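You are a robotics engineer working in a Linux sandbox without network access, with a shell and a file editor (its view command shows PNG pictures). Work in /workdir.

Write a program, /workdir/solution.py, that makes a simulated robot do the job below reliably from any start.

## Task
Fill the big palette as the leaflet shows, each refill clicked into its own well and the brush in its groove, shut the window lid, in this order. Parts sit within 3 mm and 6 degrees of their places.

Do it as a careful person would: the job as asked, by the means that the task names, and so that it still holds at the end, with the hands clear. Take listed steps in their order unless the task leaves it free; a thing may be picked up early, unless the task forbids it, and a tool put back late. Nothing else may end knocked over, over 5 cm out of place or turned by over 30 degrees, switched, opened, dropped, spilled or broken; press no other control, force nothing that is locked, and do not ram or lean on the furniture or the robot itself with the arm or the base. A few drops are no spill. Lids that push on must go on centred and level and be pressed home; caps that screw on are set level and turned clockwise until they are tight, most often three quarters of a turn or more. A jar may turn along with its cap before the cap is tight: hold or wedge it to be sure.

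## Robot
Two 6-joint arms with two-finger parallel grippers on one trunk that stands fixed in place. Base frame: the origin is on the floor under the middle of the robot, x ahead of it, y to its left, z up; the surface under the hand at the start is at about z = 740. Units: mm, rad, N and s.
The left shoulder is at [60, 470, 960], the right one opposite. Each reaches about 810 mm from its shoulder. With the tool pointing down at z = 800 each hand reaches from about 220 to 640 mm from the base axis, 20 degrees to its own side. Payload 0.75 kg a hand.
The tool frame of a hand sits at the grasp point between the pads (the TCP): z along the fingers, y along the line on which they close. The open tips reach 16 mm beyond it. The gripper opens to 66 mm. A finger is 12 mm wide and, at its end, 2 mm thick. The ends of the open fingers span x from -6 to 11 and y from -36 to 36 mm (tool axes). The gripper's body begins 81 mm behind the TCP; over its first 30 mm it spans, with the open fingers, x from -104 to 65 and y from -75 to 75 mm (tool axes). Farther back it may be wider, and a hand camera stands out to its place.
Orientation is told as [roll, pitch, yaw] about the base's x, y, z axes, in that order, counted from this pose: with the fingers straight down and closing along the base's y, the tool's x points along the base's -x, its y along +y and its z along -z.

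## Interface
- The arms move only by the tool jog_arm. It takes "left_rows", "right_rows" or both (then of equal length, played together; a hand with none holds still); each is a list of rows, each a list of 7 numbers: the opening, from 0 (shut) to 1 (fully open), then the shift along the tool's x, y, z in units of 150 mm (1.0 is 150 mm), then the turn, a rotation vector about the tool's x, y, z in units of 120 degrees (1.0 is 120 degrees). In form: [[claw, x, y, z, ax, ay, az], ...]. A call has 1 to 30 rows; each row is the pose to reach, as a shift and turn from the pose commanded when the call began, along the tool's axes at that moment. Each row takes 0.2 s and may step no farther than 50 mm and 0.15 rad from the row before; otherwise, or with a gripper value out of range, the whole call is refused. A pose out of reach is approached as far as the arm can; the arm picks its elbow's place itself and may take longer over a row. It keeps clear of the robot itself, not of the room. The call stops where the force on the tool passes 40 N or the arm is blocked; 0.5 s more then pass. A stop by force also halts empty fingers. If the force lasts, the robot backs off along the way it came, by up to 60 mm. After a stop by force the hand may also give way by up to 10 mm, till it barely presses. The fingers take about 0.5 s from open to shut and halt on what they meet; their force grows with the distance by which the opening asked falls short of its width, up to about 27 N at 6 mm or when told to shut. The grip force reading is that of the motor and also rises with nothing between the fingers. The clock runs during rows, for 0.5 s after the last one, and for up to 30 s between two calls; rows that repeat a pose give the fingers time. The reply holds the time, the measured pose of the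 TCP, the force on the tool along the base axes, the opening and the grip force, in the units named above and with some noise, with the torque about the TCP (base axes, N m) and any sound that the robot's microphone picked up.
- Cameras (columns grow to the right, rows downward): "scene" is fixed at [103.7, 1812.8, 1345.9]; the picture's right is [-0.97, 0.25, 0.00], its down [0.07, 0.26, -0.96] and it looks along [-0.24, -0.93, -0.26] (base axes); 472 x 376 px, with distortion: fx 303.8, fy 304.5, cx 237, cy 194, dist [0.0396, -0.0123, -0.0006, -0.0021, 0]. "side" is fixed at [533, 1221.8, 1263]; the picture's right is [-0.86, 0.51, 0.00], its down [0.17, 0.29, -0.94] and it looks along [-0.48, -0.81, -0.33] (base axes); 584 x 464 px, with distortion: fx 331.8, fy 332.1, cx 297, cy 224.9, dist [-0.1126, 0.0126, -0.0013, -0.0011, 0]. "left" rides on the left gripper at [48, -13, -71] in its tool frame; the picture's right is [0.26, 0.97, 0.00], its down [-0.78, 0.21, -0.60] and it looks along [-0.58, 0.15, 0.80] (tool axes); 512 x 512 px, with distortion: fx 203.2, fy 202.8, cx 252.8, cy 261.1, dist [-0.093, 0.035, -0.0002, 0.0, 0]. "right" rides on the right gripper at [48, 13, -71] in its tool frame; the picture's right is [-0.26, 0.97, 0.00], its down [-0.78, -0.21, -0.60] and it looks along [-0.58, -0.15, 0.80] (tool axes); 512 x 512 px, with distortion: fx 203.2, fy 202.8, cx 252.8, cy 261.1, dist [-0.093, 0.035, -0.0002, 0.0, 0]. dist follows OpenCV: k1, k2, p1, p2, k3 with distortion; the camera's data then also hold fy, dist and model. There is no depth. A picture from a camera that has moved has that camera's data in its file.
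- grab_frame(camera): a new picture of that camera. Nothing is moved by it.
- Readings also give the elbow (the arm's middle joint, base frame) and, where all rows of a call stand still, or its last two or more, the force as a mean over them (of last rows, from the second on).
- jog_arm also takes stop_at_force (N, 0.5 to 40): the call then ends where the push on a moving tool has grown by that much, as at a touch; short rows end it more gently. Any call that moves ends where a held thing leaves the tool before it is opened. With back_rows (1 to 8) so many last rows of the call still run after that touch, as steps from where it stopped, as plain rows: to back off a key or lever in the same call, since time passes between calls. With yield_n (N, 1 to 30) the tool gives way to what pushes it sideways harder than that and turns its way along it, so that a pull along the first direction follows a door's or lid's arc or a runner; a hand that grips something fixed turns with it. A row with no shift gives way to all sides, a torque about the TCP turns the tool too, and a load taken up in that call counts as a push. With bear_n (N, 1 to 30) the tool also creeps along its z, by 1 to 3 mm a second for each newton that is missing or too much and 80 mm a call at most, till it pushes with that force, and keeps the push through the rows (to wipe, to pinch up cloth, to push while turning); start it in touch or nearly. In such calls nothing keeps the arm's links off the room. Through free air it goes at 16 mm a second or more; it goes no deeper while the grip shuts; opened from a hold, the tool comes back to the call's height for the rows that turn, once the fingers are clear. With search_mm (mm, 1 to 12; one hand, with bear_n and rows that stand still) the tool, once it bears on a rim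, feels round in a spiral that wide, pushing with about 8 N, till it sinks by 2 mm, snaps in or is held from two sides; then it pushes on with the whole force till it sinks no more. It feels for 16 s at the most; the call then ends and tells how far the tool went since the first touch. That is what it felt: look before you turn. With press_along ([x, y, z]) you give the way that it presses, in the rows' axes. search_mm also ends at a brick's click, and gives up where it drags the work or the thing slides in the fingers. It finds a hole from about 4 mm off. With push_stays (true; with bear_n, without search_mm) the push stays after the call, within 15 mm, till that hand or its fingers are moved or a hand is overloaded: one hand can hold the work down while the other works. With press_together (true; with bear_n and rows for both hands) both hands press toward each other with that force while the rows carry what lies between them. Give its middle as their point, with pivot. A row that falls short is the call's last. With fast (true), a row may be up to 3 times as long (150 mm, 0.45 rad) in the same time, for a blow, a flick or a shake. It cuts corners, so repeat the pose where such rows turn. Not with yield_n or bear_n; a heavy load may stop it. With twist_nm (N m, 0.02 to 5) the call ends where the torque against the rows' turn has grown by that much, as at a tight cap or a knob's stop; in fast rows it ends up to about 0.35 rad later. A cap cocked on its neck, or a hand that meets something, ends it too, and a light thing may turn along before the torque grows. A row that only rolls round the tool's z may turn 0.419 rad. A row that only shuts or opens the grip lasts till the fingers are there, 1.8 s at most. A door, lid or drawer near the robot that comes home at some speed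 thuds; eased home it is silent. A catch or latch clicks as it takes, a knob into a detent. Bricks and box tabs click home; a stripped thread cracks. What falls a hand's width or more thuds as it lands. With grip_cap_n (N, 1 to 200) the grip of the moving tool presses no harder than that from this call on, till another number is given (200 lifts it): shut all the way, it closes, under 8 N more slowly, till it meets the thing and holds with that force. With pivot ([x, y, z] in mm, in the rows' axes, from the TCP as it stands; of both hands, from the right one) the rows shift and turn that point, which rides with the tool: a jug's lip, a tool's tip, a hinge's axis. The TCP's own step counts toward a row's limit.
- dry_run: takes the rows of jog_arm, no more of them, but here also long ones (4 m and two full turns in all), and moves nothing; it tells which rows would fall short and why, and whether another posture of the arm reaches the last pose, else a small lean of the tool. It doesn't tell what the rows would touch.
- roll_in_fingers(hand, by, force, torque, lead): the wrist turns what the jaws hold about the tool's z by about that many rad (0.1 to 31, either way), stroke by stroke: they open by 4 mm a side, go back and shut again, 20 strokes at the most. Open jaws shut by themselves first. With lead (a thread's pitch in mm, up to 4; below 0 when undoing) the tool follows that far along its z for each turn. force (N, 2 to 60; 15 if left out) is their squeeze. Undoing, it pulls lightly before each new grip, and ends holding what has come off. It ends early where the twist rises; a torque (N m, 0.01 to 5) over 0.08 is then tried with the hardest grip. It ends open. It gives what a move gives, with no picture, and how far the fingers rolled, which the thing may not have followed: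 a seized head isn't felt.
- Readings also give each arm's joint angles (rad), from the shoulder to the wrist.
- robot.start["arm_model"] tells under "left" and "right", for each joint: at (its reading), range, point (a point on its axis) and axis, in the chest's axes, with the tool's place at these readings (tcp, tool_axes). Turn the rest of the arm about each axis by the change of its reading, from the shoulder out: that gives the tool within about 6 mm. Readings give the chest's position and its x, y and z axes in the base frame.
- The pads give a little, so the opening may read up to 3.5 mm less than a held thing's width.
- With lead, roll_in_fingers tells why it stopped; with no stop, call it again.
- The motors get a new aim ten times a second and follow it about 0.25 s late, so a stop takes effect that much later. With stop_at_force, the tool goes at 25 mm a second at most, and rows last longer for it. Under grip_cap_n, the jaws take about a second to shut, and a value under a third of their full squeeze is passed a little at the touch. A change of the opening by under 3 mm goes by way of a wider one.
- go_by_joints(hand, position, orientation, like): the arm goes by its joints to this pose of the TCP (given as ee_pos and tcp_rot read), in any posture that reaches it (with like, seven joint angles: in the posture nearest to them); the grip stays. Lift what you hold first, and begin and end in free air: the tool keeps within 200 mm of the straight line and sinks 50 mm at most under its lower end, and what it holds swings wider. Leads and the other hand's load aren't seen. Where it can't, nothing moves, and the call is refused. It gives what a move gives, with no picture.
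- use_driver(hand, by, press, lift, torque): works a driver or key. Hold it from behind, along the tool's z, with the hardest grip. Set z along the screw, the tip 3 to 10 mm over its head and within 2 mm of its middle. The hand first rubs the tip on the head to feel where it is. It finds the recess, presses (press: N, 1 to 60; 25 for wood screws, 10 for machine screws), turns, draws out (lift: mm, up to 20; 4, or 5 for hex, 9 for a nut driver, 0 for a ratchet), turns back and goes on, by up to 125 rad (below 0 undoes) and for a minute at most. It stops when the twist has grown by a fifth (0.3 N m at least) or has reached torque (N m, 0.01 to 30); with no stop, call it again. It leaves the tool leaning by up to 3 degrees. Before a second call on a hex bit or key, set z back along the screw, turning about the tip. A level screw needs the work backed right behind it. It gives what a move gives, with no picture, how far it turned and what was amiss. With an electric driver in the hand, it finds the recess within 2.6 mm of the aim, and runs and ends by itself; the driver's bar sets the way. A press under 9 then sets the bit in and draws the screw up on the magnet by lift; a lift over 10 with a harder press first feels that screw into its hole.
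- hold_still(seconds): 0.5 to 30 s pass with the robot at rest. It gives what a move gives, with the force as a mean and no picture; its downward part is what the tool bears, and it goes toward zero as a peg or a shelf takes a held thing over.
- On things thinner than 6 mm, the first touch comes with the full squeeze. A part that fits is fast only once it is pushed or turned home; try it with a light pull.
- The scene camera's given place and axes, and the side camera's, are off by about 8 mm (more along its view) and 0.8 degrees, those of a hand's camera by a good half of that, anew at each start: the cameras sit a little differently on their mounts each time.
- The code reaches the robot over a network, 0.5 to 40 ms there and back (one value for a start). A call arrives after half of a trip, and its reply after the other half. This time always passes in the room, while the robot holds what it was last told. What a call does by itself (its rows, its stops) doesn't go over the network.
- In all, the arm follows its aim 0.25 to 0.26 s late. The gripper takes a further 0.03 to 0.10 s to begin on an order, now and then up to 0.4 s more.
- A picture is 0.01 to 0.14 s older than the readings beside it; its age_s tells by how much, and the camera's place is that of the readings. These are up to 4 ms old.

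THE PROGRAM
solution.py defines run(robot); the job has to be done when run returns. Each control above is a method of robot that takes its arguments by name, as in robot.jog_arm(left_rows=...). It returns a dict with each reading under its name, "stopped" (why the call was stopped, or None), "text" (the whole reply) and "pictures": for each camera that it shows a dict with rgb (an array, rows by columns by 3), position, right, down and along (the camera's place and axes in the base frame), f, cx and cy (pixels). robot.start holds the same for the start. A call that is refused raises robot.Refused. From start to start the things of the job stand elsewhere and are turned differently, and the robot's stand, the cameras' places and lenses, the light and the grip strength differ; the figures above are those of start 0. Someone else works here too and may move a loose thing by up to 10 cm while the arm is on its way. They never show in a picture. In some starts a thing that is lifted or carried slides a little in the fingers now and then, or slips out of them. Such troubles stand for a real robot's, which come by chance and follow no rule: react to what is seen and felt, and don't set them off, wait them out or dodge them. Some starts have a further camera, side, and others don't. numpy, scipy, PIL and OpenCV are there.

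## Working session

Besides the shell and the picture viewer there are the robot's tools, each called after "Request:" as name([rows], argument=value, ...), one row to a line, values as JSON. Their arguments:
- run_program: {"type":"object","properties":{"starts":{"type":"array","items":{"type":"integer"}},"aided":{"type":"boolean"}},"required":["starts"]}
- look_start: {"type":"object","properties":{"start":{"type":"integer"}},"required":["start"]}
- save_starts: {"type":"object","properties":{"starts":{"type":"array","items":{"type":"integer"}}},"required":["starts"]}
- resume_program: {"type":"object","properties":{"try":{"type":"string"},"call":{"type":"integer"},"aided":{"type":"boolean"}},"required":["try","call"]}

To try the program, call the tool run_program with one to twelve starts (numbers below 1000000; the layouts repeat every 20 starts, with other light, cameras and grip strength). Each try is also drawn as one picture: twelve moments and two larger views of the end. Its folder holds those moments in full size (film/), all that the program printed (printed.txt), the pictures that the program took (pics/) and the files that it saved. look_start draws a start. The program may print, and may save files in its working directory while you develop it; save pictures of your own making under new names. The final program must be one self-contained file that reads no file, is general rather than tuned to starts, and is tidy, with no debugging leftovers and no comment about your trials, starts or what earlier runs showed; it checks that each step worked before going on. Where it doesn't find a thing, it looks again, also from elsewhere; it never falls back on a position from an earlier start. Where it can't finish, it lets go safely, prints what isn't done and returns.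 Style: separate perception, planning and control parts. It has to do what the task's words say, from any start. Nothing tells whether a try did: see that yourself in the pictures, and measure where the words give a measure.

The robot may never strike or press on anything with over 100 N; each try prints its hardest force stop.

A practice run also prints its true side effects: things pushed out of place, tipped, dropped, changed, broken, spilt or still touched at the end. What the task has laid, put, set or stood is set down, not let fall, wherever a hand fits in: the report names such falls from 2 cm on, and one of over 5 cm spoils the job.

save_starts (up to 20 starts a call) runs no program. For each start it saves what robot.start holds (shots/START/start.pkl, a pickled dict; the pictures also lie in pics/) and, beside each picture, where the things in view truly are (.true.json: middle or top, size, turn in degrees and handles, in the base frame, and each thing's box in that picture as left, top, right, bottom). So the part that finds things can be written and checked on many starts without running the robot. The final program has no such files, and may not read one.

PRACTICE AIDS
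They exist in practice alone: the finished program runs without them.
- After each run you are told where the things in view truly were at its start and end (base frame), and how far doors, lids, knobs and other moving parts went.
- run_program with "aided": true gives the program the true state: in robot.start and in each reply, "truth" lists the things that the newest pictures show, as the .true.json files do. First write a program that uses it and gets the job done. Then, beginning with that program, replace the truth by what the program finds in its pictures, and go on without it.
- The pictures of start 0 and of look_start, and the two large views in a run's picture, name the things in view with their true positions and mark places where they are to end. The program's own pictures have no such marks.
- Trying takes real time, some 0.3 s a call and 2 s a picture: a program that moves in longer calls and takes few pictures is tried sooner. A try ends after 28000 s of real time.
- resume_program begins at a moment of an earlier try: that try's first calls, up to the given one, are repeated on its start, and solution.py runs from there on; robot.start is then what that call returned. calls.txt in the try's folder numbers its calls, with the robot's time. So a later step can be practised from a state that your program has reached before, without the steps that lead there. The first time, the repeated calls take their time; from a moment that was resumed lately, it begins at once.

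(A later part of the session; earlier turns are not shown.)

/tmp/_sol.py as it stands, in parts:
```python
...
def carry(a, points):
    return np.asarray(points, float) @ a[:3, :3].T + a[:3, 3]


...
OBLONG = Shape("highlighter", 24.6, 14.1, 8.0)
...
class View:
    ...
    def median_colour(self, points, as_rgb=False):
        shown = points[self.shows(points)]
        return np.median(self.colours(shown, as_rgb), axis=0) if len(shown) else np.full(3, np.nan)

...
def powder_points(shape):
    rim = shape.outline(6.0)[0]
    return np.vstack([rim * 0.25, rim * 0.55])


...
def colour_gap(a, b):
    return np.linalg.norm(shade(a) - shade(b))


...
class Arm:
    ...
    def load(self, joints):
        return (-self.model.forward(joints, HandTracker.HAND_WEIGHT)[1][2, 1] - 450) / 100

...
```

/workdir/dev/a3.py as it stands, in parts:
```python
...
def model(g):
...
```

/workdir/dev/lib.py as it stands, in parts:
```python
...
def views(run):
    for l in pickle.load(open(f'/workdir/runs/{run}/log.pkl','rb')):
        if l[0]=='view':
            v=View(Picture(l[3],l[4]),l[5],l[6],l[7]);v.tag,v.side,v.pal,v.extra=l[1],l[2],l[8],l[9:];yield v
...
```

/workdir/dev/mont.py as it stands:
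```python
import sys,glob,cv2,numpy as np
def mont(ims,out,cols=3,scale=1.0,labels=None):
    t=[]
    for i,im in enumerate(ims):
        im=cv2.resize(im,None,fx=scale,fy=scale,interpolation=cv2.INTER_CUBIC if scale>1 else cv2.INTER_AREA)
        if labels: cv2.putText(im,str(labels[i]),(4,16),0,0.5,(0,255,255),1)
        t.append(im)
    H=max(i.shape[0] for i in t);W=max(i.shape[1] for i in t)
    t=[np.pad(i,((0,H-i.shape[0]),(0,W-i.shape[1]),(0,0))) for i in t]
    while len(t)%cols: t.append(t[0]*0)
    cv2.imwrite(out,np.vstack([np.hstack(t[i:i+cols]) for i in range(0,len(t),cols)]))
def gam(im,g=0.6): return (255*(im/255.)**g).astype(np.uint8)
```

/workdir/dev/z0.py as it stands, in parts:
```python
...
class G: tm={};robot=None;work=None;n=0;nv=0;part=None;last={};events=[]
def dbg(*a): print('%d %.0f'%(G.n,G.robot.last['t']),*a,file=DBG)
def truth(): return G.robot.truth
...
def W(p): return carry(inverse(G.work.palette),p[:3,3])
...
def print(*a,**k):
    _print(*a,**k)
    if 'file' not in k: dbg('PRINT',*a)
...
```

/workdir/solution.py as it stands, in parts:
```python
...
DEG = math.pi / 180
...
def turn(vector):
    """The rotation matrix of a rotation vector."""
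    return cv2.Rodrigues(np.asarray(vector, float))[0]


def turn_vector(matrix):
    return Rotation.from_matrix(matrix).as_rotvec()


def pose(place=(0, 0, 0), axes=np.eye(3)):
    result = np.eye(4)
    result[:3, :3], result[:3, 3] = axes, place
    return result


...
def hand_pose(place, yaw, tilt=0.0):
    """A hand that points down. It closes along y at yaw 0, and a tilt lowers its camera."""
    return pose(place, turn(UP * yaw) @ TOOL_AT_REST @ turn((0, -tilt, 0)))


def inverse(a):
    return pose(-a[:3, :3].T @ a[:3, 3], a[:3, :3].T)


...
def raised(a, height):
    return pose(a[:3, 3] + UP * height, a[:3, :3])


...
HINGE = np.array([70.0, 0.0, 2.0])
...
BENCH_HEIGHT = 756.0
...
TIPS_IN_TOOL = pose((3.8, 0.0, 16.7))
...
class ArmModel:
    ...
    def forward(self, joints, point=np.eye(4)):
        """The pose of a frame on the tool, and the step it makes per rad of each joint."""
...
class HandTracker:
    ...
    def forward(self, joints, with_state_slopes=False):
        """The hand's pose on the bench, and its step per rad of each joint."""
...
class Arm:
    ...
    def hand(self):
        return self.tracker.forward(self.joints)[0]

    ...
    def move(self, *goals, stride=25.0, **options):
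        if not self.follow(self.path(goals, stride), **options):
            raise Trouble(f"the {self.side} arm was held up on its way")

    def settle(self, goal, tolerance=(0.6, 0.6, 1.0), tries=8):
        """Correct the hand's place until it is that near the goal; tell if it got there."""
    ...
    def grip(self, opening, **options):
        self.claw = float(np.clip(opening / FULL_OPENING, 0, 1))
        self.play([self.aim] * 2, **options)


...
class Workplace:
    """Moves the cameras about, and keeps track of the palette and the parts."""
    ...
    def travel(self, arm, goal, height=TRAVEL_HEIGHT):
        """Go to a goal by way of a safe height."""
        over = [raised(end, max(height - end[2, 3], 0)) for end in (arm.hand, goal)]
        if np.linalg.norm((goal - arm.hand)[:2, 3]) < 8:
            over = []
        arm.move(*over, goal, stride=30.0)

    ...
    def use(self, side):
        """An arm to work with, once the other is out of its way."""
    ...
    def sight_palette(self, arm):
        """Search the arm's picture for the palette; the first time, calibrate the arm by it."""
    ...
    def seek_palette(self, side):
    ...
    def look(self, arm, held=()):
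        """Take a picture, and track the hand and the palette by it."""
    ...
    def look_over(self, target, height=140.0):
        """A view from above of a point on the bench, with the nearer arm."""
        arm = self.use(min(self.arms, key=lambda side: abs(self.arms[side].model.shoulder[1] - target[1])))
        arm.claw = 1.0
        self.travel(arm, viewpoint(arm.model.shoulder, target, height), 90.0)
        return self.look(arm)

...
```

```bash
cd /workdir && grep -n "" runs/016_start0/dbg.txt | sed -n '20,56p' | cut -c1-170; echo; grep -A200 "PLAN copper" runs/016_start17/dbg.txt | cut -c1-170 | head -90
```

```text
20:15 45   found charcoal [  35.6 -151.8    7. ] T [  36. -152.    7.] 90.0 0
21:15 45   found brush [  69.5 -270.2   11. ] T [  70. -270.   11.] 0.0 0
22:15 45 PLAN pearl left tilt 0 yaw -88 cost 1.1
23:17 51  look#7 take l [ 67.2 231.7  26.8] 38 65 [-2.2  2.  -0.3 -0.1 -0.2 -0.1] 
24:17 51   part 60 60 [-0.9  0.4  0.7  1.2  0.4  0.2] at [ 70.  233.5   7.7] T [ 70. 232.   7.] -90.0 0
25:21 55   settle True [ 0.3 -0.1 -0.1  0.5 -0.5 -0.1]
26:22 57   grip 0 48.3
27:26 62  look#8 bring l [-32.6  84.2  11.6] 203 261 [ 3.7 -2.3 -0.7 -0.1  0.3  0. ] 
28:26 62   part 43 43 [ 0.2 -0.2  1.4 -1.5 -0.2 -0.5] at [-32.4  84.3  17. ] T [-33.  84.  17.] -90.0 1
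29:26 62   held [ 0.   0.2 -5.5] 48.3
30:34 70   settle False [ 1.2  0.5 -0.1 -0.4  0.1 -0. ]
31:36 72   push 2 [2.  1.1 2.6] F [-0.2, 2.7, 2.4] T [-34.  88.   8.] -89.0 1
32:37 73   push 2 [1.  0.7 2. ] F [-3.1, 7.5, 5.1] T [-35.  88.   8.] -90.0 1
33:38 74   push 3 [0.7 0.6 2. ] F [0.4, 0.0, 5.3] T [-35.  88.   8.] -90.0 1
34:40 76   grip 55.2 55.0
35:42 78  look#9 try_to_seat l [-33.7  85.3  27.2] 261 324 [-0.1 -0.4  0.2  0.1  0.   0.1] 
36:42 78   part 60 60 [ 0.8  0.3  1.  -1.1 -0.4  0.4] at [-35.2  87.    6.5] T [-35.  88.   7.] -90.0 0
37:43 81   grip 0 0.1
38:44 82   settle True [ 1.2  0.5  1.5  0.2 -0.1  0.1]
39:45 83    heard snap follow
40:46 84   push 4 [0.8 0.6 1.3] F [-1.0, 5.8, 5.5] T [-36.  88.   6.] -90.0 0
41:47 85   push 8 [1.  0.6 1.2] F [-0.5, 4.3, 10.9] T [-36.  88.   6.] -90.0 0
42:49 88 PLAN gold left tilt 10 yaw -88 cost 1.4
43:51 90  look#10 take l [-20.1 166.5  25.1] 149 210 [ 0.1  1.5 -0.5 -0.  -0.1 -0. ] 
44:51 90   part 58 58 [-0.4 -0.2  0.6  1.  -0.5  0.3] at [-20.5 166.2   7.6] T [-20. 165.   7.] -90.0 0
45:53 92   settle True [ 0.2 -0.4 -0.2 -0.  -0.  -0.1]
46:54 94   grip 0 48.5
47:58 98  look#11 bring l [-35.5  49.5  13.3] 202 288 [-0.8 -1.6 -0.2 -0.1  0.1  0.1] 
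48:58 98   part 43 43 [-0.   0.4  0.4  0.1 -0.3 -0. ] at [-35.5  51.2  17.3] T [-35.  51.  17.] -90.0 1
49:58 98 PRINT Trying again: the highlighter is not where it should be.
50:62 110  look#12 look_over r [-12.4  50.3 108.5] 399 504 [ 1.4 -0.1  0.5 -0.1 -0.  -0.1] 
51:64 114  look#13 look_over r [-49.6  50.  110.7] 381 441 [-0.5 -0.3  0.4  0.  -0.1  0. ] 
52:66 117  look#14 look_over r [ 45.1  42.2 111.6] 462 531 [ 0.3 -0.1  0.  -0.1  0.   0.1] 
53:69 128    heard thud follow
54:70 128  look#15 look_over l [-13.1 128.5 110.6] 268 358 [-0.3 -0.1  0.1  0.1 -0.   0. ] 
55:74 138  look#16 look_over r [-17.4 -31.3 110.8] 482 553 [ 0.   0.  -0.2  0.   0.  -0. ] 
56:76 142  look#17 look_over r [ 20.4  -0.7 109.8] 525 585 [ 0.   0.1  0.  -0.   0.  -0. ] 

83 130 PLAN copper left tilt -30 yaw 92 cost 5.1
87 142  look#13 take l [160.3 227.8  27.8] 34 44 [ 0.7  0.1  0.1 -0.1  0.   0. ] 
87 142   part 58 58 [-3.  -0.   0.5  0.2 -0.2 -0.4] at [157.8 232.9   7.5] T [160. 232.   7.] -90.0 0
94 150   settle False [ 0.1 -1.2  2.   0.2  0.3 -0.3]
95 152   grip 0 48.3
99 158  look#14 bring l [-34.7  14.3  18.9] 269 362 [ 0.8  1.  -0.1 -0.4  0.  -0.1] 
99 158   part 43 43 [-0.  -0.7  0.8  0.1 -0.2  0.1] at [-34.7  17.2  18. ] T [-34.  18.  18.] -90.0 1
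99 158   held [-3.   0.  -0.7] 48.3
107 166   settle False [ 0.8  0.2  1.2 -0.1  0.2 -0.1]
109 168   push 2 [-0.5  0.4  1. ] F [-7.2, 10.5, 2.4] T [-36.  18.   7.] -90.0 1
111 170   grip 55.2 55.2
113 171  look#15 try_to_seat l [-37.2  13.3  30.9] 306 388 [-0.   0.  -0.1  0.  -0.1  0.1] 
113 171   part 58 58 [-0.3  0.3  0.5  0.1  0.3  0. ] at [-36.2  17.7   6. ] T [-36.  18.   7.] -90.0 0
114 176   grip 0 0.0
116 178   settle True [ 0.7  0.7 -1.3 -0.2 -0.4  0.3]
118 180    heard snap push
118 180   push 4 [0.1 0.2 0.8] F [-2.5, 3.9, 6.6] T [-36.  18.   6.] -90.0 0
119 181   push 8 [0.1 0.3 0.7] F [6.3, -10.8, 10.8] T [-36.  18.   6.] -90.0 0
121 183 PLAN rose left tilt 40 yaw -88 cost 8.8
124 194  look#16 take l [160.5 161.6  28.1] 14 16 [ 1.2 -1.6  0.7 -0.1 -0.  -0.1] NOPAL
124 194   part 58 58 [-5.   2.3  0.1  1.  -0.3 -0.1] at [157.  167.7   7.1] T [160. 165.   7.] -90.0 0
126 196   settle True [-0.5 -0.4 -0.5 -0.2 -0.1 -0.2]
127 199   grip 0 48.3
131 205  look#17 bring l [-34.9 -21.1  15.7] 109 133 [ 1.9 -1.1  0.6 -0.2 -0.   0.1] 
131 205   part 40 40 [-0.  -0.2  0.6  0.3 -0.2 -0. ] at [-34.9 -18.   17.7] T [-34. -17.  18.] -91.0 0
131 205   held [ 1.1 -0.  -3.5] 48.3
139 212   settle False [ 0.8  0.1 -0.   0.1  0.1 -0.1]
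141 214   push 2 [-0.2 -0.3  1.7] F [5.9, -9.1, -0.8] T [-36. -17.   7.] -91.0 1
143 216   grip 55.2 55.0
145 218  look#18 try_to_seat l [-36.4 -18.6  28.3] 179 208 [ 0.2  0.2 -0.   0.1  0.  -0. ] 
145 218   part 58 58 [ 0.2 -0.2  1.   0.4 -0.6  0.3] at [-35.8 -17.6   6.5] T [-36. -17.   7.] -90.0 0
146 222   grip 0 0.0
147 223   settle True [ 0.3  0.8  0.6 -0.   0.2  0.2]
149 225    heard snap push
149 225   push 4 [0.1 1.1 0.9] F [-2.2, 1.8, 5.1] T [-36. -17.   6.] -90.0 0
150 226   push 8 [-0.   1.6  0.5] F [-0.4, -1.0, 12.2] T [-36. -17.   6.] -90.0 0
152 228 PLAN lilac right tilt -31 yaw -88 cost 3.8
157 243  look#19 take r [-22.2 235.6  29. ] 116 160 [-3.1  0.3 -0.1 -0.1 -0.1  0.1] 
157 243   part 58 58 [ 1.3  1.   1.2 -0.1 -0.3 -0.4] at [-21.2 232.7   8.2] T [-20. 232.   7.] -90.0 0
164 250   settle False [ 1.2  2.4  6.9  0.1 -0.1  0.1]
165 255   grip 0 0.8
165 255 PRINT Trying again: the highlighter is not between the fingers.
169 266  look#20 look_over l [ -2.7 231.4 111. ] 118 172 [ 0.5  0.4  0.  -0.  -0.  -0.2] 
169 266 PLAN lilac right tilt -30 yaw -88 cost 3.9
173 276  look#21 take r [-22.2 234.3  29.4] 117 162 [-0.4 -0.3  0.1 -0.1 -0.1  0.1] 
173 276   part 58 58 [ 0.8  1.3  0.7  0.1 -0.4 -0.3] at [-21.1 232.8   7.7] T [-20. 232.   7.] -90.0 0
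175 279   settle True [ 0.8  0.1 -0.6 -0.1  0.  -0.1]
176 281   grip 0 48.6
180 287  look#22 bring r [-37.8 -51.2  11.1] 201 276 [-1.  -1.  -0.3 -0.1  0.1  0. ] 
180 287   part 44 44 [-0.1 -0.3  0.3 -0.2 -0.1 -0.2] at [-37.8 -53.5  16.2] T [-38. -53.  16.] -90.0 1
180 287   held [ 0.5 -0.1 -5.5] 48.6
183 290   settle True [-0.4  0.1  0.4  0.5 -0.4 -0.4]
185 292   push 2 [ 1.  -0.6  3.9] F [3.8, 2.4, 0.5] T [-35. -52.   9.] -90.0 1
186 293   push 2 [ 0.9 -0.6  4. ] F [0.4, 0.0, 4.4] T [-35. -52.   9.] -90.0 1
187 294   push 3 [ 0.9 -0.7  4. ] F [0.2, 1.7, 5.0] T [-35. -53.   9.] -90.0 1
188 295   push 4 [ 0.9 -0.9  3.8] F [1.3, 1.7, 5.1] T [-35. -53.   9.] -90.0 1
189 296   push 4 [ 0.8 -0.9  3.8] F [3.6, 1.9, 6.9] T [-35. -53.   9.] -89.0 1
191 298   grip 55.2 55.3
193 299  look#23 try_to_seat r [-36.3 -49.5  25.7] 270 339 [ 0.2  0.1  0.   0.1 -0.  -0. ] 
193 299   part 58 58 [0.2 0.4 1.2 0.2 0.8 0.2] at [-35.8 -51.7   6.7] T [-36. -51.   7.] -90.0 0
194 303   grip 0 0.3
196 305   settle True [-0.4 -0.4 -0.7 -0.1  0.2  0.5]
198 307    heard snap push
198 307   push 4 [-0.3 -0.7  1. ] F [4.8, 3.4, 2.0] T [-36. -52.   6.] -90.0 0
199 308   push 8 [-0.7 -1.3  1. ] F [0.9, 3.7, 10.2] T [-36. -52.   6.] -90.0 0
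201 310 PLAN bronze right tilt -30 yaw -88 cost 4.1
201 310 PRINT Trying again: the right arm does not reach there.
201 310 PLAN bronze right tilt -30 yaw -88 cost 4.1
201 310 PRINT Trying again: the right arm does not reach there.
201 310 PLAN bronze right tilt -30 yaw -88 cost 4.1
201 310 PRINT Trying again: the right arm does not reach there.
201 310 PLAN bronze right tilt -30 yaw -88 cost 4.1
201 310 PRINT Trying again: the right arm does not reach there.
201 310 PLAN bronze right tilt -30 yaw -88 cost 4.1
201 310 PRINT Trying again: the right arm does not reach there.
201 310 PLAN bronze right tilt -30 yaw -88 cost 4.1
201 310 PRINT Trying again: the right arm does not reach there.
201 310 Traceback (most recent call last):
  File "solution.py", line 1574, in run
    try: body(Spy(robot))
         ~~~~^^^^^^^^^^^^
  File "solution.py", line 1582, in run
    for part in work.survey(): filler.seat(part)
                               ~~~~~~~~~~~^^^^^^
  File "solution.py", line 1502, in seat
    raise Trouble(f"one {part.shape.name} would not go into its place")
<run_path>.Trouble: one highlighter would not go into its place
```

```bash
cd /workdir && cat > dev/c7.py <<'EOF'
from lib import *
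L=pickle.load(open('/workdir/runs/016_start17/log.pkl','rb'))
C=[l for l in L if l[0]=='call']
for c in C:
    if 240<c[3]['t']<257 or 275<c[3]['t']<283:
        r=c[2].get('right_rows');print(len(r),c[3]['t'],c[3]['right_ee_pos'],c[3]['right_joint angles'],np.array(r[-1][1:4])*150)
for c in C:
    if 141<c[3]['t']<153:
        r=c[2].get('left_rows');print(len(r),c[3]['t'],c[3]['left_ee_pos'],c[3]['left_joint angles'],np.array(r[-1][1:4])*150)
for run in ('015_start0','016_start0','016_start17'):
    L=pickle.load(open(f'/workdir/runs/{run}/log.pkl','rb'));V=list(views(run))
    for l in L:
        if l[0]=='fit':
            v=V[l[1]];sh=OBLONG;c=v.median_colour(carry(l[6],powder_points(sh)));print(v.extra[1],v.tag,c.round(),l[4].round(),colour_gap(c,l[4]).round(2),end=' | ')
    print()
EOF
python dev/c7.py
```

```text
21 243.2 [386.3, 109.6, 793.5] [0.97, 1.129, 0.0, 0.66, 0.356, 0.991, 2.34] [  7.26 432.47 192.24]
2 244.4 [385.0, 108.5, 773.0] [0.97, 1.169, 0.0, 0.641, 0.36, 0.986, 2.34] [-12.5    3.36  15.06]
2 245.3 [387.7, 111.6, 776.9] [0.969, 1.171, 0.0, 0.63, 0.365, 0.977, 2.339] [10.33  3.42 -9.13]
2 246.3 [387.9, 111.5, 777.1] [0.969, 1.171, 0.0, 0.632, 0.365, 0.976, 2.339] [-6.09 -3.    8.57]
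2 247.2 [387.9, 111.4, 776.9] [0.969, 1.171, 0.0, 0.632, 0.365, 0.976, 2.339] [-0.4   0.09  0.04]
2 248.1 [387.9, 111.3, 776.8] [0.969, 1.171, 0.0, 0.632, 0.365, 0.976, 2.337] [-0.17  0.08  0.13]
2 249.1 [387.9, 111.3, 776.6] [0.969, 1.171, 0.0, 0.632, 0.365, 0.976, 2.337] [-0.14  0.13  0.14]
2 250.0 [388.1, 111.3, 776.5] [0.969, 1.171, 0.0, 0.632, 0.365, 0.976, 2.337] [-0.13  0.05  0.18]
2 254.8 [389.5, 110.1, 775.3] [0.969, 1.171, 0.0, 0.634, 0.354, 0.972, 2.337] [0. 0. 0.]
21 276.5 [386.0, 108.2, 793.9] [0.969, 1.122, 0.0, 0.672, 0.363, 0.99, 2.337] [ 12.56 437.49 186.36]
2 277.6 [388.9, 110.9, 780.4] [0.969, 1.152, 0.0, 0.658, 0.363, 0.96, 2.337] [-6.47  2.56 12.98]
4 278.9 [387.5, 109.1, 769.2] [0.969, 1.171, 0.0, 0.658, 0.368, 0.955, 2.334] [-9.36 -1.92 10.77]
2 280.9 [386.9, 108.8, 766.8] [0.967, 1.176, 0.0, 0.653, 0.372, 0.956, 2.33] [0. 0. 0.]
4 282.2 [387.2, 107.1, 779.9] [0.967, 1.15, 0.0, 0.66, 0.358, 0.979, 2.347] [ 18.92   1.75 -27.72]
21 142.4 [569.2, 128.7, 798.3] [0.429, 0.988, 0.0, 0.953, 0.606, 1.045, 1.782] [-151.63 -220.45  190.26]
2 143.6 [566.7, 130.6, 783.9] [0.429, 1.002, 0.0, 0.977, 0.614, 1.016, 1.752] [-13.84   3.67  13.21]
3 145.0 [565.7, 130.9, 772.3] [0.429, 1.019, 0.0, 0.983, 0.623, 0.997, 1.737] [-4.47 -0.47  7.3 ]
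2 145.9 [567.6, 130.6, 778.1] [0.429, 1.018, 0.0, 0.96, 0.609, 1.019, 1.749] [ 9.7  -4.17 -9.9 ]
2 146.9 [567.0, 131.3, 774.5] [0.429, 1.018, 0.0, 0.974, 0.611, 1.005, 1.744] [-2.97  2.11  2.48]
2 147.8 [567.6, 130.5, 778.2] [0.429, 1.018, 0.0, 0.96, 0.609, 1.018, 1.747] [ 3.43 -1.98 -2.25]
2 148.8 [566.6, 130.7, 774.6] [0.429, 1.018, 0.0, 0.974, 0.614, 1.004, 1.74] [-3.52  2.18  2.32]
2 149.7 [567.0, 130.2, 777.8] [0.429, 1.018, 0.0, 0.963, 0.614, 1.018, 1.744] [ 2.8  -2.32 -2.51]
2 151.7 [568.9, 129.9, 779.2] [0.429, 1.018, 0.0, 0.958, 0.607, 1.014, 1.751] [0. 0. 0.]
3 152.8 [565.3, 130.2, 789.9] [0.429, 0.988, 0.0, 0.983, 0.614, 1.023, 1.749] [  8.7    0.76 -17.13]
pearl take [58. -1. -1.] [77. -1. -4.] 0.12 | pearl bring [59. -0. -2.] [77. -1. -4.] 0.11 | pearl try_to_seat [61. -1. -2.] [77. -1. -4.] 0.1 | gold take [49.  1. 36.] [64. -1. 43.] 0.11 | gold bring [46.  1. 34.] [64. -1. 43.] 0.13 | gold try_to_seat [49.  1. 37.] [64. -1. 43.] 0.11 | copper take [41. 23. 32.] [52. 26. 38.] 0.09 | copper bring [34. 19. 28.] [52. 26. 38.] 0.15 | copper try_to_seat [42. 23. 32.] [52. 26. 38.] 0.08 | 
pearl take [66. -1. -1.] [84. -1. -4.] 0.1 | pearl bring [60. -0. -2.] [84. -1. -4.] 0.14 | pearl try_to_seat [70. -1. -2.] [84. -1. -4.] 0.08 | gold take [54.  1. 39.] [71. -1. 47.] 0.11 | gold bring [44.  1. 33.] [71. -1. 47.] 0.19 | 
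pearl take [72. -1. -3.] [80. -1. -3.] 0.04 | pearl bring [68. -1. -2.] [80. -1. -3.] 0.07 | pearl try_to_seat [74. -1. -3.] [80. -1. -3.] 0.03 | gold take [79. -1. 50.] [68. -1. 45.] 0.06 | gold bring [73. -1. 48.] [68. -1. 45.] 0.03 | gold try_to_seat [76. -1. 49.] [68. -1. 45.] 0.05 | copper take [58. 26. 36.] [54. 26. 39.] 0.08 | copper bring [53. 25. 35.] [54. 26. 39.] 0.05 | copper try_to_seat [51. 25. 34.] [54. 26. 39.] 0.05 | rose take [48. 22. -2.] [61. 26. -3.] 0.1 | rose bring [51. 21. -2.] [61. 26. -3.] 0.08 | rose try_to_seat [54. 24. -2.] [61. 26. -3.] 0.05 | lilac take [ 73.  27. -42.] [ 57.  23. -36.] 0.1 | lilac take [ 67.  26. -42.] [ 57.  23. -36.] 0.07 | lilac bring [ 65.  26. -40.] [ 57.  23. -36.] 0.05 | lilac try_to_seat [ 67.  27. -41.] [ 57.  23. -36.] 0.07 | 
```

```bash
cd /workdir && cat > dev/z2.py <<'EOF'
def lidturn(a): return pose(HINGE)@pose(axes=turn((0,-a*DEG,0)))@pose(-HINGE)
def st(tag,A):
    T=truth();dbg(tag,W(A.hand),'F',G.robot.last[A.side+'_wrist_force'],'w',A.opening,'lid',T['lid']['now'],'pal',T['pal']['centre'],T['pal']['yaw'],T['pal']['tilt'])
@harness
def run(robot):
    work=Workplace(robot)
    for side in [side for side, arm in work.arms.items() if not work.sight_palette(arm)]: work.seek_palette(side)
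    work.look_over(carry(work.palette,(60,-90,0)))
    A=work.use('right');A.claw=24/66
    g=hand_pose((178,-110,-1),0,15*DEG)
    work.travel(A,work.palette@raised(g,25));work.look(A)
    A.move(work.palette@raised(g,9));A.move(work.palette@g,stride=5);A.settle(work.palette@g,(1,1,1));A.grip(0,grip_cap_n=6);st('pinch',A)
    def at(a): return work.palette@pose((lidturn(a)@g)[:3,3],turn((0,-a*.4*DEG,0))@g[:3,:3])
    a0=0
    for a in (15,30,45,60):
        A.move(*[at(b) for b in np.arange(a0+3,a+1,3)],free=False);a0=a;st('arc%d'%a,A)
    work.look(A);A.grip(24);st('open',A)
    robot.hold_still(seconds=2);st('wait',A)
    A.move(A.hand@pose((0,0,-30)),free=False);st('back',A);work.look(A)
    if truth()['lid']['now']<160:
        A.move(work.palette@hand_pose((100,-90,190),0));A.grip(0)
        A.move(work.palette@hand_pose((185,-60,150),0),work.palette@hand_pose((175,-60,90),0));st('behind',A)
        for x,z in ((150,90),(130,95),(110,100),(90,105),(70,110),(50,108),(30,100),(10,88),(-10,72),(-25,55),(-35,40),(-42,28),(-46,20),(-48,15),(-48,12),(-48,9)):
            A.move(work.palette@hand_pose((x,-60,z),0),stride=7,free=False);st('push',A)
        A.move(raised(A.hand,60),free=False);st('end',A);work.look(A)
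EOF
cat src/*.py dev/z0.py dev/z2.py > solution.py
```

```text
(no output)
```

Request:
run_program(starts=[0], aided=true)

```text
start 0: the program ran to its end; ended at 42 s after 23 calls; force stops 0; side effects: none; picture: runs/017_start0/film.png
truly, at the start (base frame, mm): pink eye brush middle [375.0, -330.0, 761.0], turned 0.0 degrees; pearl highlighter refill middle [375.0, 172.0, 759.0], turned -90.0 degrees; gold highlighter refill middle [285.0, 105.0, 759.0], turned -90.0 degrees; copper highlighter refill middle [465.0, 172.0, 759.0], turned -90.0 degrees; rose highlighter refill middle [465.0, 105.0, 759.0], turned -90.0 degrees; lilac highlighter refill middle [285.0, 172.0, 759.0], turned -90.0 degrees; bronze highlighter refill middle [375.0, 105.0, 759.0], turned -90.0 degrees; ivory eyeshadow refill middle [375.0, -272.0, 759.0], turned 90.0 degrees; peach eyeshadow refill middle [409.0, -212.0, 759.0], turned 90.0 degrees; cherry eyeshadow refill middle [443.0, -272.0, 759.0], turned 90.0 degrees; plum eyeshadow refill middle [273.0, -212.0, 759.0], turned 90.0 degrees; navy eyeshadow refill middle [307.0, -272.0, 759.0], turned 90.0 degrees; moss eyeshadow refill middle [477.0, -212.0, 759.0], turned 90.0 degrees; charcoal eyeshadow refill middle [341.0, -212.0, 759.0], turned 90.0 degrees; window lid middle [445.0, -60.0, 750.0], turned to 180.0 degrees (shut 0.0, open 180.0); big refill palette middle [307.0, -60.0, 754.0], turned -90.0 degrees
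truly, at the end (base frame, mm): pink eye brush middle [375.0, -330.0, 761.0], turned 0.0 degrees; pearl highlighter refill middle [375.0, 172.0, 759.0], turned -90.0 degrees; gold highlighter refill middle [285.0, 105.0, 759.0], turned -90.0 degrees; copper highlighter refill middle [465.0, 172.0, 759.0], turned -90.0 degrees; rose highlighter refill middle [465.0, 105.0, 759.0], turned -90.0 degrees; lilac highlighter refill middle [285.0, 172.0, 759.0], turned -90.0 degrees; bronze highlighter refill middle [375.0, 105.0, 759.0], turned -90.0 degrees; ivory eyeshadow refill middle [375.0, -272.0, 759.0], turned 90.0 degrees; peach eyeshadow refill middle [409.0, -212.0, 759.0], turned 90.0 degrees; cherry eyeshadow refill middle [443.0, -272.0, 759.0], turned 90.0 degrees; plum eyeshadow refill middle [273.0, -212.0, 759.0], turned 90.0 degrees; moss eyeshadow refill middle [477.0, -212.0, 759.0], turned 90.0 degrees; charcoal eyeshadow refill middle [341.0, -212.0, 759.0], turned 90.0 degrees; window lid middle [444.0, -65.0, 750.0], turned to 180.0 degrees (shut 0.0, open 180.0); beige work board middle [375.0, -60.0, 750.0], turned -90.0 degrees; big refill palette middle [306.0, -62.0, 754.0], turned -91.0 degrees
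truly, parts that move: window lid turns from 0 (shut) to 180 (open) degrees: 180 at the start, 123.8 to 180 on the way, 180 at the end
calls 23 sim 42.0 real 63 cpu 15 {'grab_frame': 11, 'jog_arm': 37, 'hold_still': 2} []
```

```bash
cd /workdir && cut -c1-170 runs/017_start0/dbg.txt
```

```text
1 0 sight#0 left True (array([328.6, -74.3,   0. ]), 2.0) [1.1, 1.18, 1.3]
2 0 sight#1 right False (array([328.6, -74.3,   0. ]), 2.0) [1.31, 1.31, 1.31]
5 15 sight#2 right True (array([328.6, -74.3,   0. ]), 2.0) [1.21, 1.26, 1.37]
7 21  look#3 look_over r [ 78.4 -87.4 142.4] 319 325 [ 1.2 -0.1  0.1  0.  -0.1 -0.1] 
9 24  look#4 run r [ 179.  -111.1   28.5] 0 0 [0. 0. 0. 0. 0. 0.] NOPAL
13 28   settle True [-0.6 -0.1  0.1  0.4  0.4  0.2]
14 30   grip 0 2.9
14 30 pinch [ 176.8 -109.    -0.9] F [-2.1, -1.0, 0.0] w 2.9 lid 180.0 pal [307.0, -60.0, 754.0] -90.0 0
15 32 arc15 [ 173.  -111.3   23.6] F [8.8, 8.1, -6.8] w 2.9 lid 167.2 pal [307.0, -61.0, 754.0] -91.0 0
16 34 arc30 [ 163.5 -111.3   50. ] F [8.9, 6.3, -4.5] w 2.9 lid 152.5 pal [307.0, -61.0, 754.0] -91.0 0
17 35 arc45 [ 147.  -112.4   73. ] F [7.1, 6.0, -5.8] w 2.9 lid 138.2 pal [306.0, -62.0, 754.0] -91.0 0
18 37 arc60 [ 126.  -112.3   91.3] F [6.2, 7.0, -5.4] w 2.9 lid 123.8 pal [306.0, -62.0, 754.0] -91.0 0
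19 37  look#5 run r [ 126.  -112.3   91.3] 0 0 [0. 0. 0. 0. 0. 0.] NOPAL
20 38   grip 24 23.9
20 38 open [ 125.9 -112.5   92.4] F [6.0, 6.7, -3.3] w 23.9 lid 180.0 pal [306.0, -62.0, 754.0] -91.0 0
21 41 wait [ 125.9 -112.5   92.4] F [5.5, 5.8, -3.6] w 23.9 lid 180.0 pal [306.0, -62.0, 754.0] -91.0 0
22 42 back [ 107.3 -115.   113.3] F [4.5, 6.9, -4.9] w 23.9 lid 180.0 pal [306.0, -62.0, 754.0] -91.0 0
23 42  look#6 run r [ 107.3 -115.   113.3] 0 0 [0. 0. 0. 0. 0. 0.] NOPAL
```

```bash
cd /workdir && cat > dev/z2.py <<'EOF'
def lidturn(a): return pose(HINGE)@pose(axes=turn((0,-a*DEG,0)))@pose(-HINGE)
def st(tag,A):
    T=truth();dbg(tag,W(A.hand),'F',G.robot.last[A.side+'_wrist_force'],'w',A.opening,'lid',T['lid']['now'],'pal',T['pal']['centre'],T['pal']['yaw'],T['pal']['tilt'])
def probe(A,hand):
    tool=raised(hand,BENCH_HEIGHT)@inverse(TIPS_IN_TOOL);s=inverse(A.model.forward(A.aim)[0])@tool
    r=A.robot.r.dry_run(right_rows=[[1.0,*map(float,s[:3,3]/150),*map(float,turn_vector(s[:3,:3])/(120*DEG))]])
    return r['text'][:170].replace('\n',' ')
@harness
def run(robot):
    work=Workplace(robot)
    for side in [side for side, arm in work.arms.items() if not work.sight_palette(arm)]: work.seek_palette(side)
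    work.look_over(carry(work.palette,(60,-90,0)))
    A=work.use('right');A.claw=24/66
    for y in (-160,-270):
        for x,z,yaw,t in ((230,5,0,10),(230,5,0,20),(230,5,0,30),(230,5,0,40),(230,5,45,35),(350,89,0,45),(350,89,0,60),(290,80,0,45),(250,50,0,35)):
            dbg(y,x,z,yaw,t,probe(A,hand_pose((x,y,z),yaw*DEG,t*DEG)))
    g=hand_pose((160,-110,-1),0,10*DEG)
    work.travel(A,work.palette@hand_pose((190,-10,30),0,10*DEG));work.look(A)
    work.travel(A,work.palette@raised(g,25));work.look(A)
    A.move(work.palette@raised(g,9));A.move(work.palette@g,stride=5);A.settle(work.palette@g,(1,1,1));A.grip(0,grip_cap_n=6);st('pinch',A)
    def at(a): return work.palette@pose((lidturn(a)@g)[:3,3],turn((0,-a*.37*DEG,0))@g[:3,:3])
    a0=0
    for a in (30,60,81,99):
        A.move(*[at(b) for b in np.arange(a0+3,a+1,3)],free=False);a0=a;st('arc%d'%a,A)
    work.look(A);A.grip(14);st('open',A)
    robot.hold_still(seconds=2);st('wait',A)
    for k in range(6):
        A.move(work.palette@pose((-8,0,2))@inverse(work.palette)@A.hand,free=False);st('back',A)
    work.look(A)
EOF
cat src/*.py dev/z0.py dev/z2.py > solution.py
```

```text
(no output)
```

Request:
run_program(starts=[0], aided=true)

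```text
start 0: the program ran to its end; ended at 50 s after 47 calls; force stops 0; side effects: none; picture: runs/018_start0/film.png
truly, at the start (base frame, mm): pink eye brush middle [375.0, -330.0, 761.0], turned 0.0 degrees; pearl highlighter refill middle [375.0, 172.0, 759.0], turned -90.0 degrees; gold highlighter refill middle [285.0, 105.0, 759.0], turned -90.0 degrees; copper highlighter refill middle [465.0, 172.0, 759.0], turned -90.0 degrees; rose highlighter refill middle [465.0, 105.0, 759.0], turned -90.0 degrees; lilac highlighter refill middle [285.0, 172.0, 759.0], turned -90.0 degrees; bronze highlighter refill middle [375.0, 105.0, 759.0], turned -90.0 degrees; ivory eyeshadow refill middle [375.0, -272.0, 759.0], turned 90.0 degrees; peach eyeshadow refill middle [409.0, -212.0, 759.0], turned 90.0 degrees; cherry eyeshadow refill middle [443.0, -272.0, 759.0], turned 90.0 degrees; plum eyeshadow refill middle [273.0, -212.0, 759.0], turned 90.0 degrees; navy eyeshadow refill middle [307.0, -272.0, 759.0], turned 90.0 degrees; moss eyeshadow refill middle [477.0, -212.0, 759.0], turned 90.0 degrees; charcoal eyeshadow refill middle [341.0, -212.0, 759.0], turned 90.0 degrees; window lid middle [445.0, -60.0, 750.0], turned to 180.0 degrees (shut 0.0, open 180.0); big refill palette middle [307.0, -60.0, 754.0], turned -90.0 degrees
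truly, at the end (base frame, mm): pink eye brush middle [375.0, -330.0, 761.0], turned 0.0 degrees; pearl highlighter refill middle [375.0, 172.0, 759.0], turned -90.0 degrees; gold highlighter refill middle [285.0, 105.0, 759.0], turned -90.0 degrees; copper highlighter refill middle [465.0, 172.0, 759.0], turned -90.0 degrees; rose highlighter refill middle [465.0, 105.0, 759.0], turned -90.0 degrees; lilac highlighter refill middle [285.0, 172.0, 759.0], turned -90.0 degrees; bronze highlighter refill middle [375.0, 105.0, 759.0], turned -90.0 degrees; ivory eyeshadow refill middle [375.0, -272.0, 759.0], turned 90.0 degrees; peach eyeshadow refill middle [409.0, -212.0, 759.0], turned 90.0 degrees; cherry eyeshadow refill middle [443.0, -272.0, 759.0], turned 90.0 degrees; plum eyeshadow refill middle [273.0, -212.0, 759.0], turned 90.0 degrees; navy eyeshadow refill middle [307.0, -272.0, 759.0], turned 90.0 degrees; moss eyeshadow refill middle [477.0, -212.0, 759.0], turned 90.0 degrees; charcoal eyeshadow refill middle [341.0, -212.0, 759.0], turned 90.0 degrees; window lid middle [380.0, -66.0, 828.0], turned to 90.5 degrees (shut 0.0, open 180.0); big refill palette middle [304.0, -63.0, 754.0], turned -92.0 degrees
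truly, parts that move: window lid turns from 0 (shut) to 180 (open) degrees: 180 at the start, 90.5 to 180 on the way, 90.5 at the end
calls 29 sim 50.1 real 79 cpu 14 {'grab_frame': 13, 'jog_arm': 48, 'hold_still': 2} []
```

```bash
cd /workdir && cut -c1-200 runs/018_start0/dbg.txt
```

```text
1 0 sight#0 left True (array([328.6, -74.3,   0. ]), 2.0) [1.1, 1.18, 1.3]
2 0 sight#1 right False (array([328.6, -74.3,   0. ]), 2.0) [1.31, 1.31, 1.31]
5 13 sight#2 right True (array([328.6, -74.3,   0. ]), 2.0) [1.18, 1.23, 1.34]
7 20  look#3 look_over r [ 76.8 -86.5 141.9] 332 340 [ 1.7  0.1  0.   0.1 -0.1 -0.1] 
7 20 -160 230 5 0 10 every row is in reach
7 20 -160 230 5 0 20 right hand would fall short: row 1 (row 1: the arm would meet the robot's body; short by 12.0 mm and 0.017 rad; no clear posture reaches the last pose from here; it does 
7 20 -160 230 5 0 30 right hand would fall short: row 1 (row 1: the arm would meet the robot's body; short by 28.0 mm and 0.07 rad; no clear posture reaches the last pose from here; it does w
7 20 -160 230 5 0 40 right hand would fall short: row 1 (row 1: the arm would meet the robot's body; short by 42.0 mm and 0.14 rad; no clear posture reaches the last pose from here; it does w
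7 20 -160 230 5 45 35 right hand would fall short: row 1 (row 1: the arm would meet the robot's body; short by 31.0 mm and 0.157 rad; no clear posture reaches the last pose from here)
7 20 -160 350 89 0 45 every row is in reach
7 20 -160 350 89 0 60 every row is in reach
7 20 -160 290 80 0 45 every row is in reach
7 20 -160 250 50 0 35 every row is in reach
7 20 -270 230 5 0 10 every row is in reach
7 20 -270 230 5 0 20 right hand would fall short: row 1 (row 1: the arm would meet the robot's body; short by 16.0 mm and 0.035 rad; no clear posture reaches the last pose from here; it does 
7 20 -270 230 5 0 30 right hand would fall short: row 1 (row 1: the arm would meet the robot's body; short by 32.0 mm and 0.07 rad; no clear posture reaches the last pose from here; it does w
7 20 -270 230 5 0 40 right hand would fall short: row 1 (row 1: the arm would meet the robot's body; short by 49.0 mm and 0.14 rad; no clear posture reaches the last pose from here; it does w
7 20 -270 230 5 45 35 right hand would fall short: row 1 (row 1: the arm can't take that pose from this posture; short by 67.0 mm and 0.279 rad; no clear posture reaches the last pose from her
7 20 -270 350 89 0 45 every row is in reach
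7 20 -270 350 89 0 60 every row is in reach
7 20 -270 290 80 0 45 every row is in reach
7 20 -270 250 50 0 35 every row is in reach
9 23  look#4 run r [191.2 -11.1  33.9] 0 0 [0. 0. 0. 0. 0. 0.] NOPAL
11 25  look#5 run r [ 161.5 -114.    20.4] 0 0 [0. 0. 0. 0. 0. 0.] NOPAL
14 28   settle True [ 0.2  0.6  0.1  0.4  0.3 -0.1]
15 30   grip 0 2.7
15 30 pinch [ 159.5 -109.1   -0.8] F [0.5, -0.3, 0.1] w 2.7 lid 179.9 pal [308.0, -61.0, 754.0] -91.0 0
16 33 arc30 [ 148.3 -111.    41.5] F [8.3, 6.8, -5.9] w 2.7 lid 153.0 pal [307.0, -61.0, 754.0] -91.0 0
17 36 arc60 [ 117.4 -112.3   76.1] F [6.3, 6.5, -4.5] w 2.7 lid 125.4 pal [306.0, -62.0, 754.0] -92.0 0
18 38 arc81 [  88.9 -112.8   89. ] F [6.2, 7.1, -3.9] w 2.7 lid 106.4 pal [305.0, -62.0, 754.0] -92.0 0
19 40 arc99 [  60.9 -113.7   92.8] F [4.3, 1.8, 0.5] w 2.7 lid 90.6 pal [304.0, -63.0, 754.0] -92.0 0
20 40  look#6 run r [  60.9 -113.7   92.8] 15 22 [ 5.3  2.1  2.3  0.5 -1.2 -0. ] NOPAL
21 42   grip 14 13.8
21 42 open [  60.  -113.    92.8] F [0.2, -1.7, 0.2] w 13.8 lid 90.5 pal [304.0, -63.0, 754.0] -92.0 0
22 44 wait [  60.  -113.    92.8] F [0.4, -1.6, 0.0] w 13.8 lid 90.5 pal [304.0, -63.0, 754.0] -92.0 0
23 45 back [  54.  -115.4   94. ] F [4.0, 6.5, -5.3] w 13.8 lid 90.5 pal [304.0, -63.0, 754.0] -92.0 0
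24 46 back [  47.2 -118.8   95. ] F [5.1, 5.9, -5.1] w 13.8 lid 90.5 pal [304.0, -63.0, 754.0] -92.0 0
25 47 back [  40.2 -121.8   95.6] F [3.9, 7.1, -5.5] w 13.8 lid 90.5 pal [304.0, -63.0, 754.0] -92.0 0
26 48 back [  32.9 -123.6   96.3] F [4.5, 6.2, -4.8] w 13.8 lid 90.5 pal [304.0, -63.0, 754.0] -92.0 0
27 49 back [  26.2 -127.3   97.3] F [2.8, 3.3, -4.1] w 13.8 lid 90.5 pal [304.0, -63.0, 754.0] -92.0 0
28 50 back [  19.8 -129.5   97.6] F [4.3, 6.4, -5.1] w 13.8 lid 90.5 pal [304.0, -63.0, 754.0] -92.0 0
29 50  look#7 run r [  19.8 -129.5   97.6] 28 69 [ 3.2  1.8  0.6 -0.1 -0.8 -0.4] NOPAL
```

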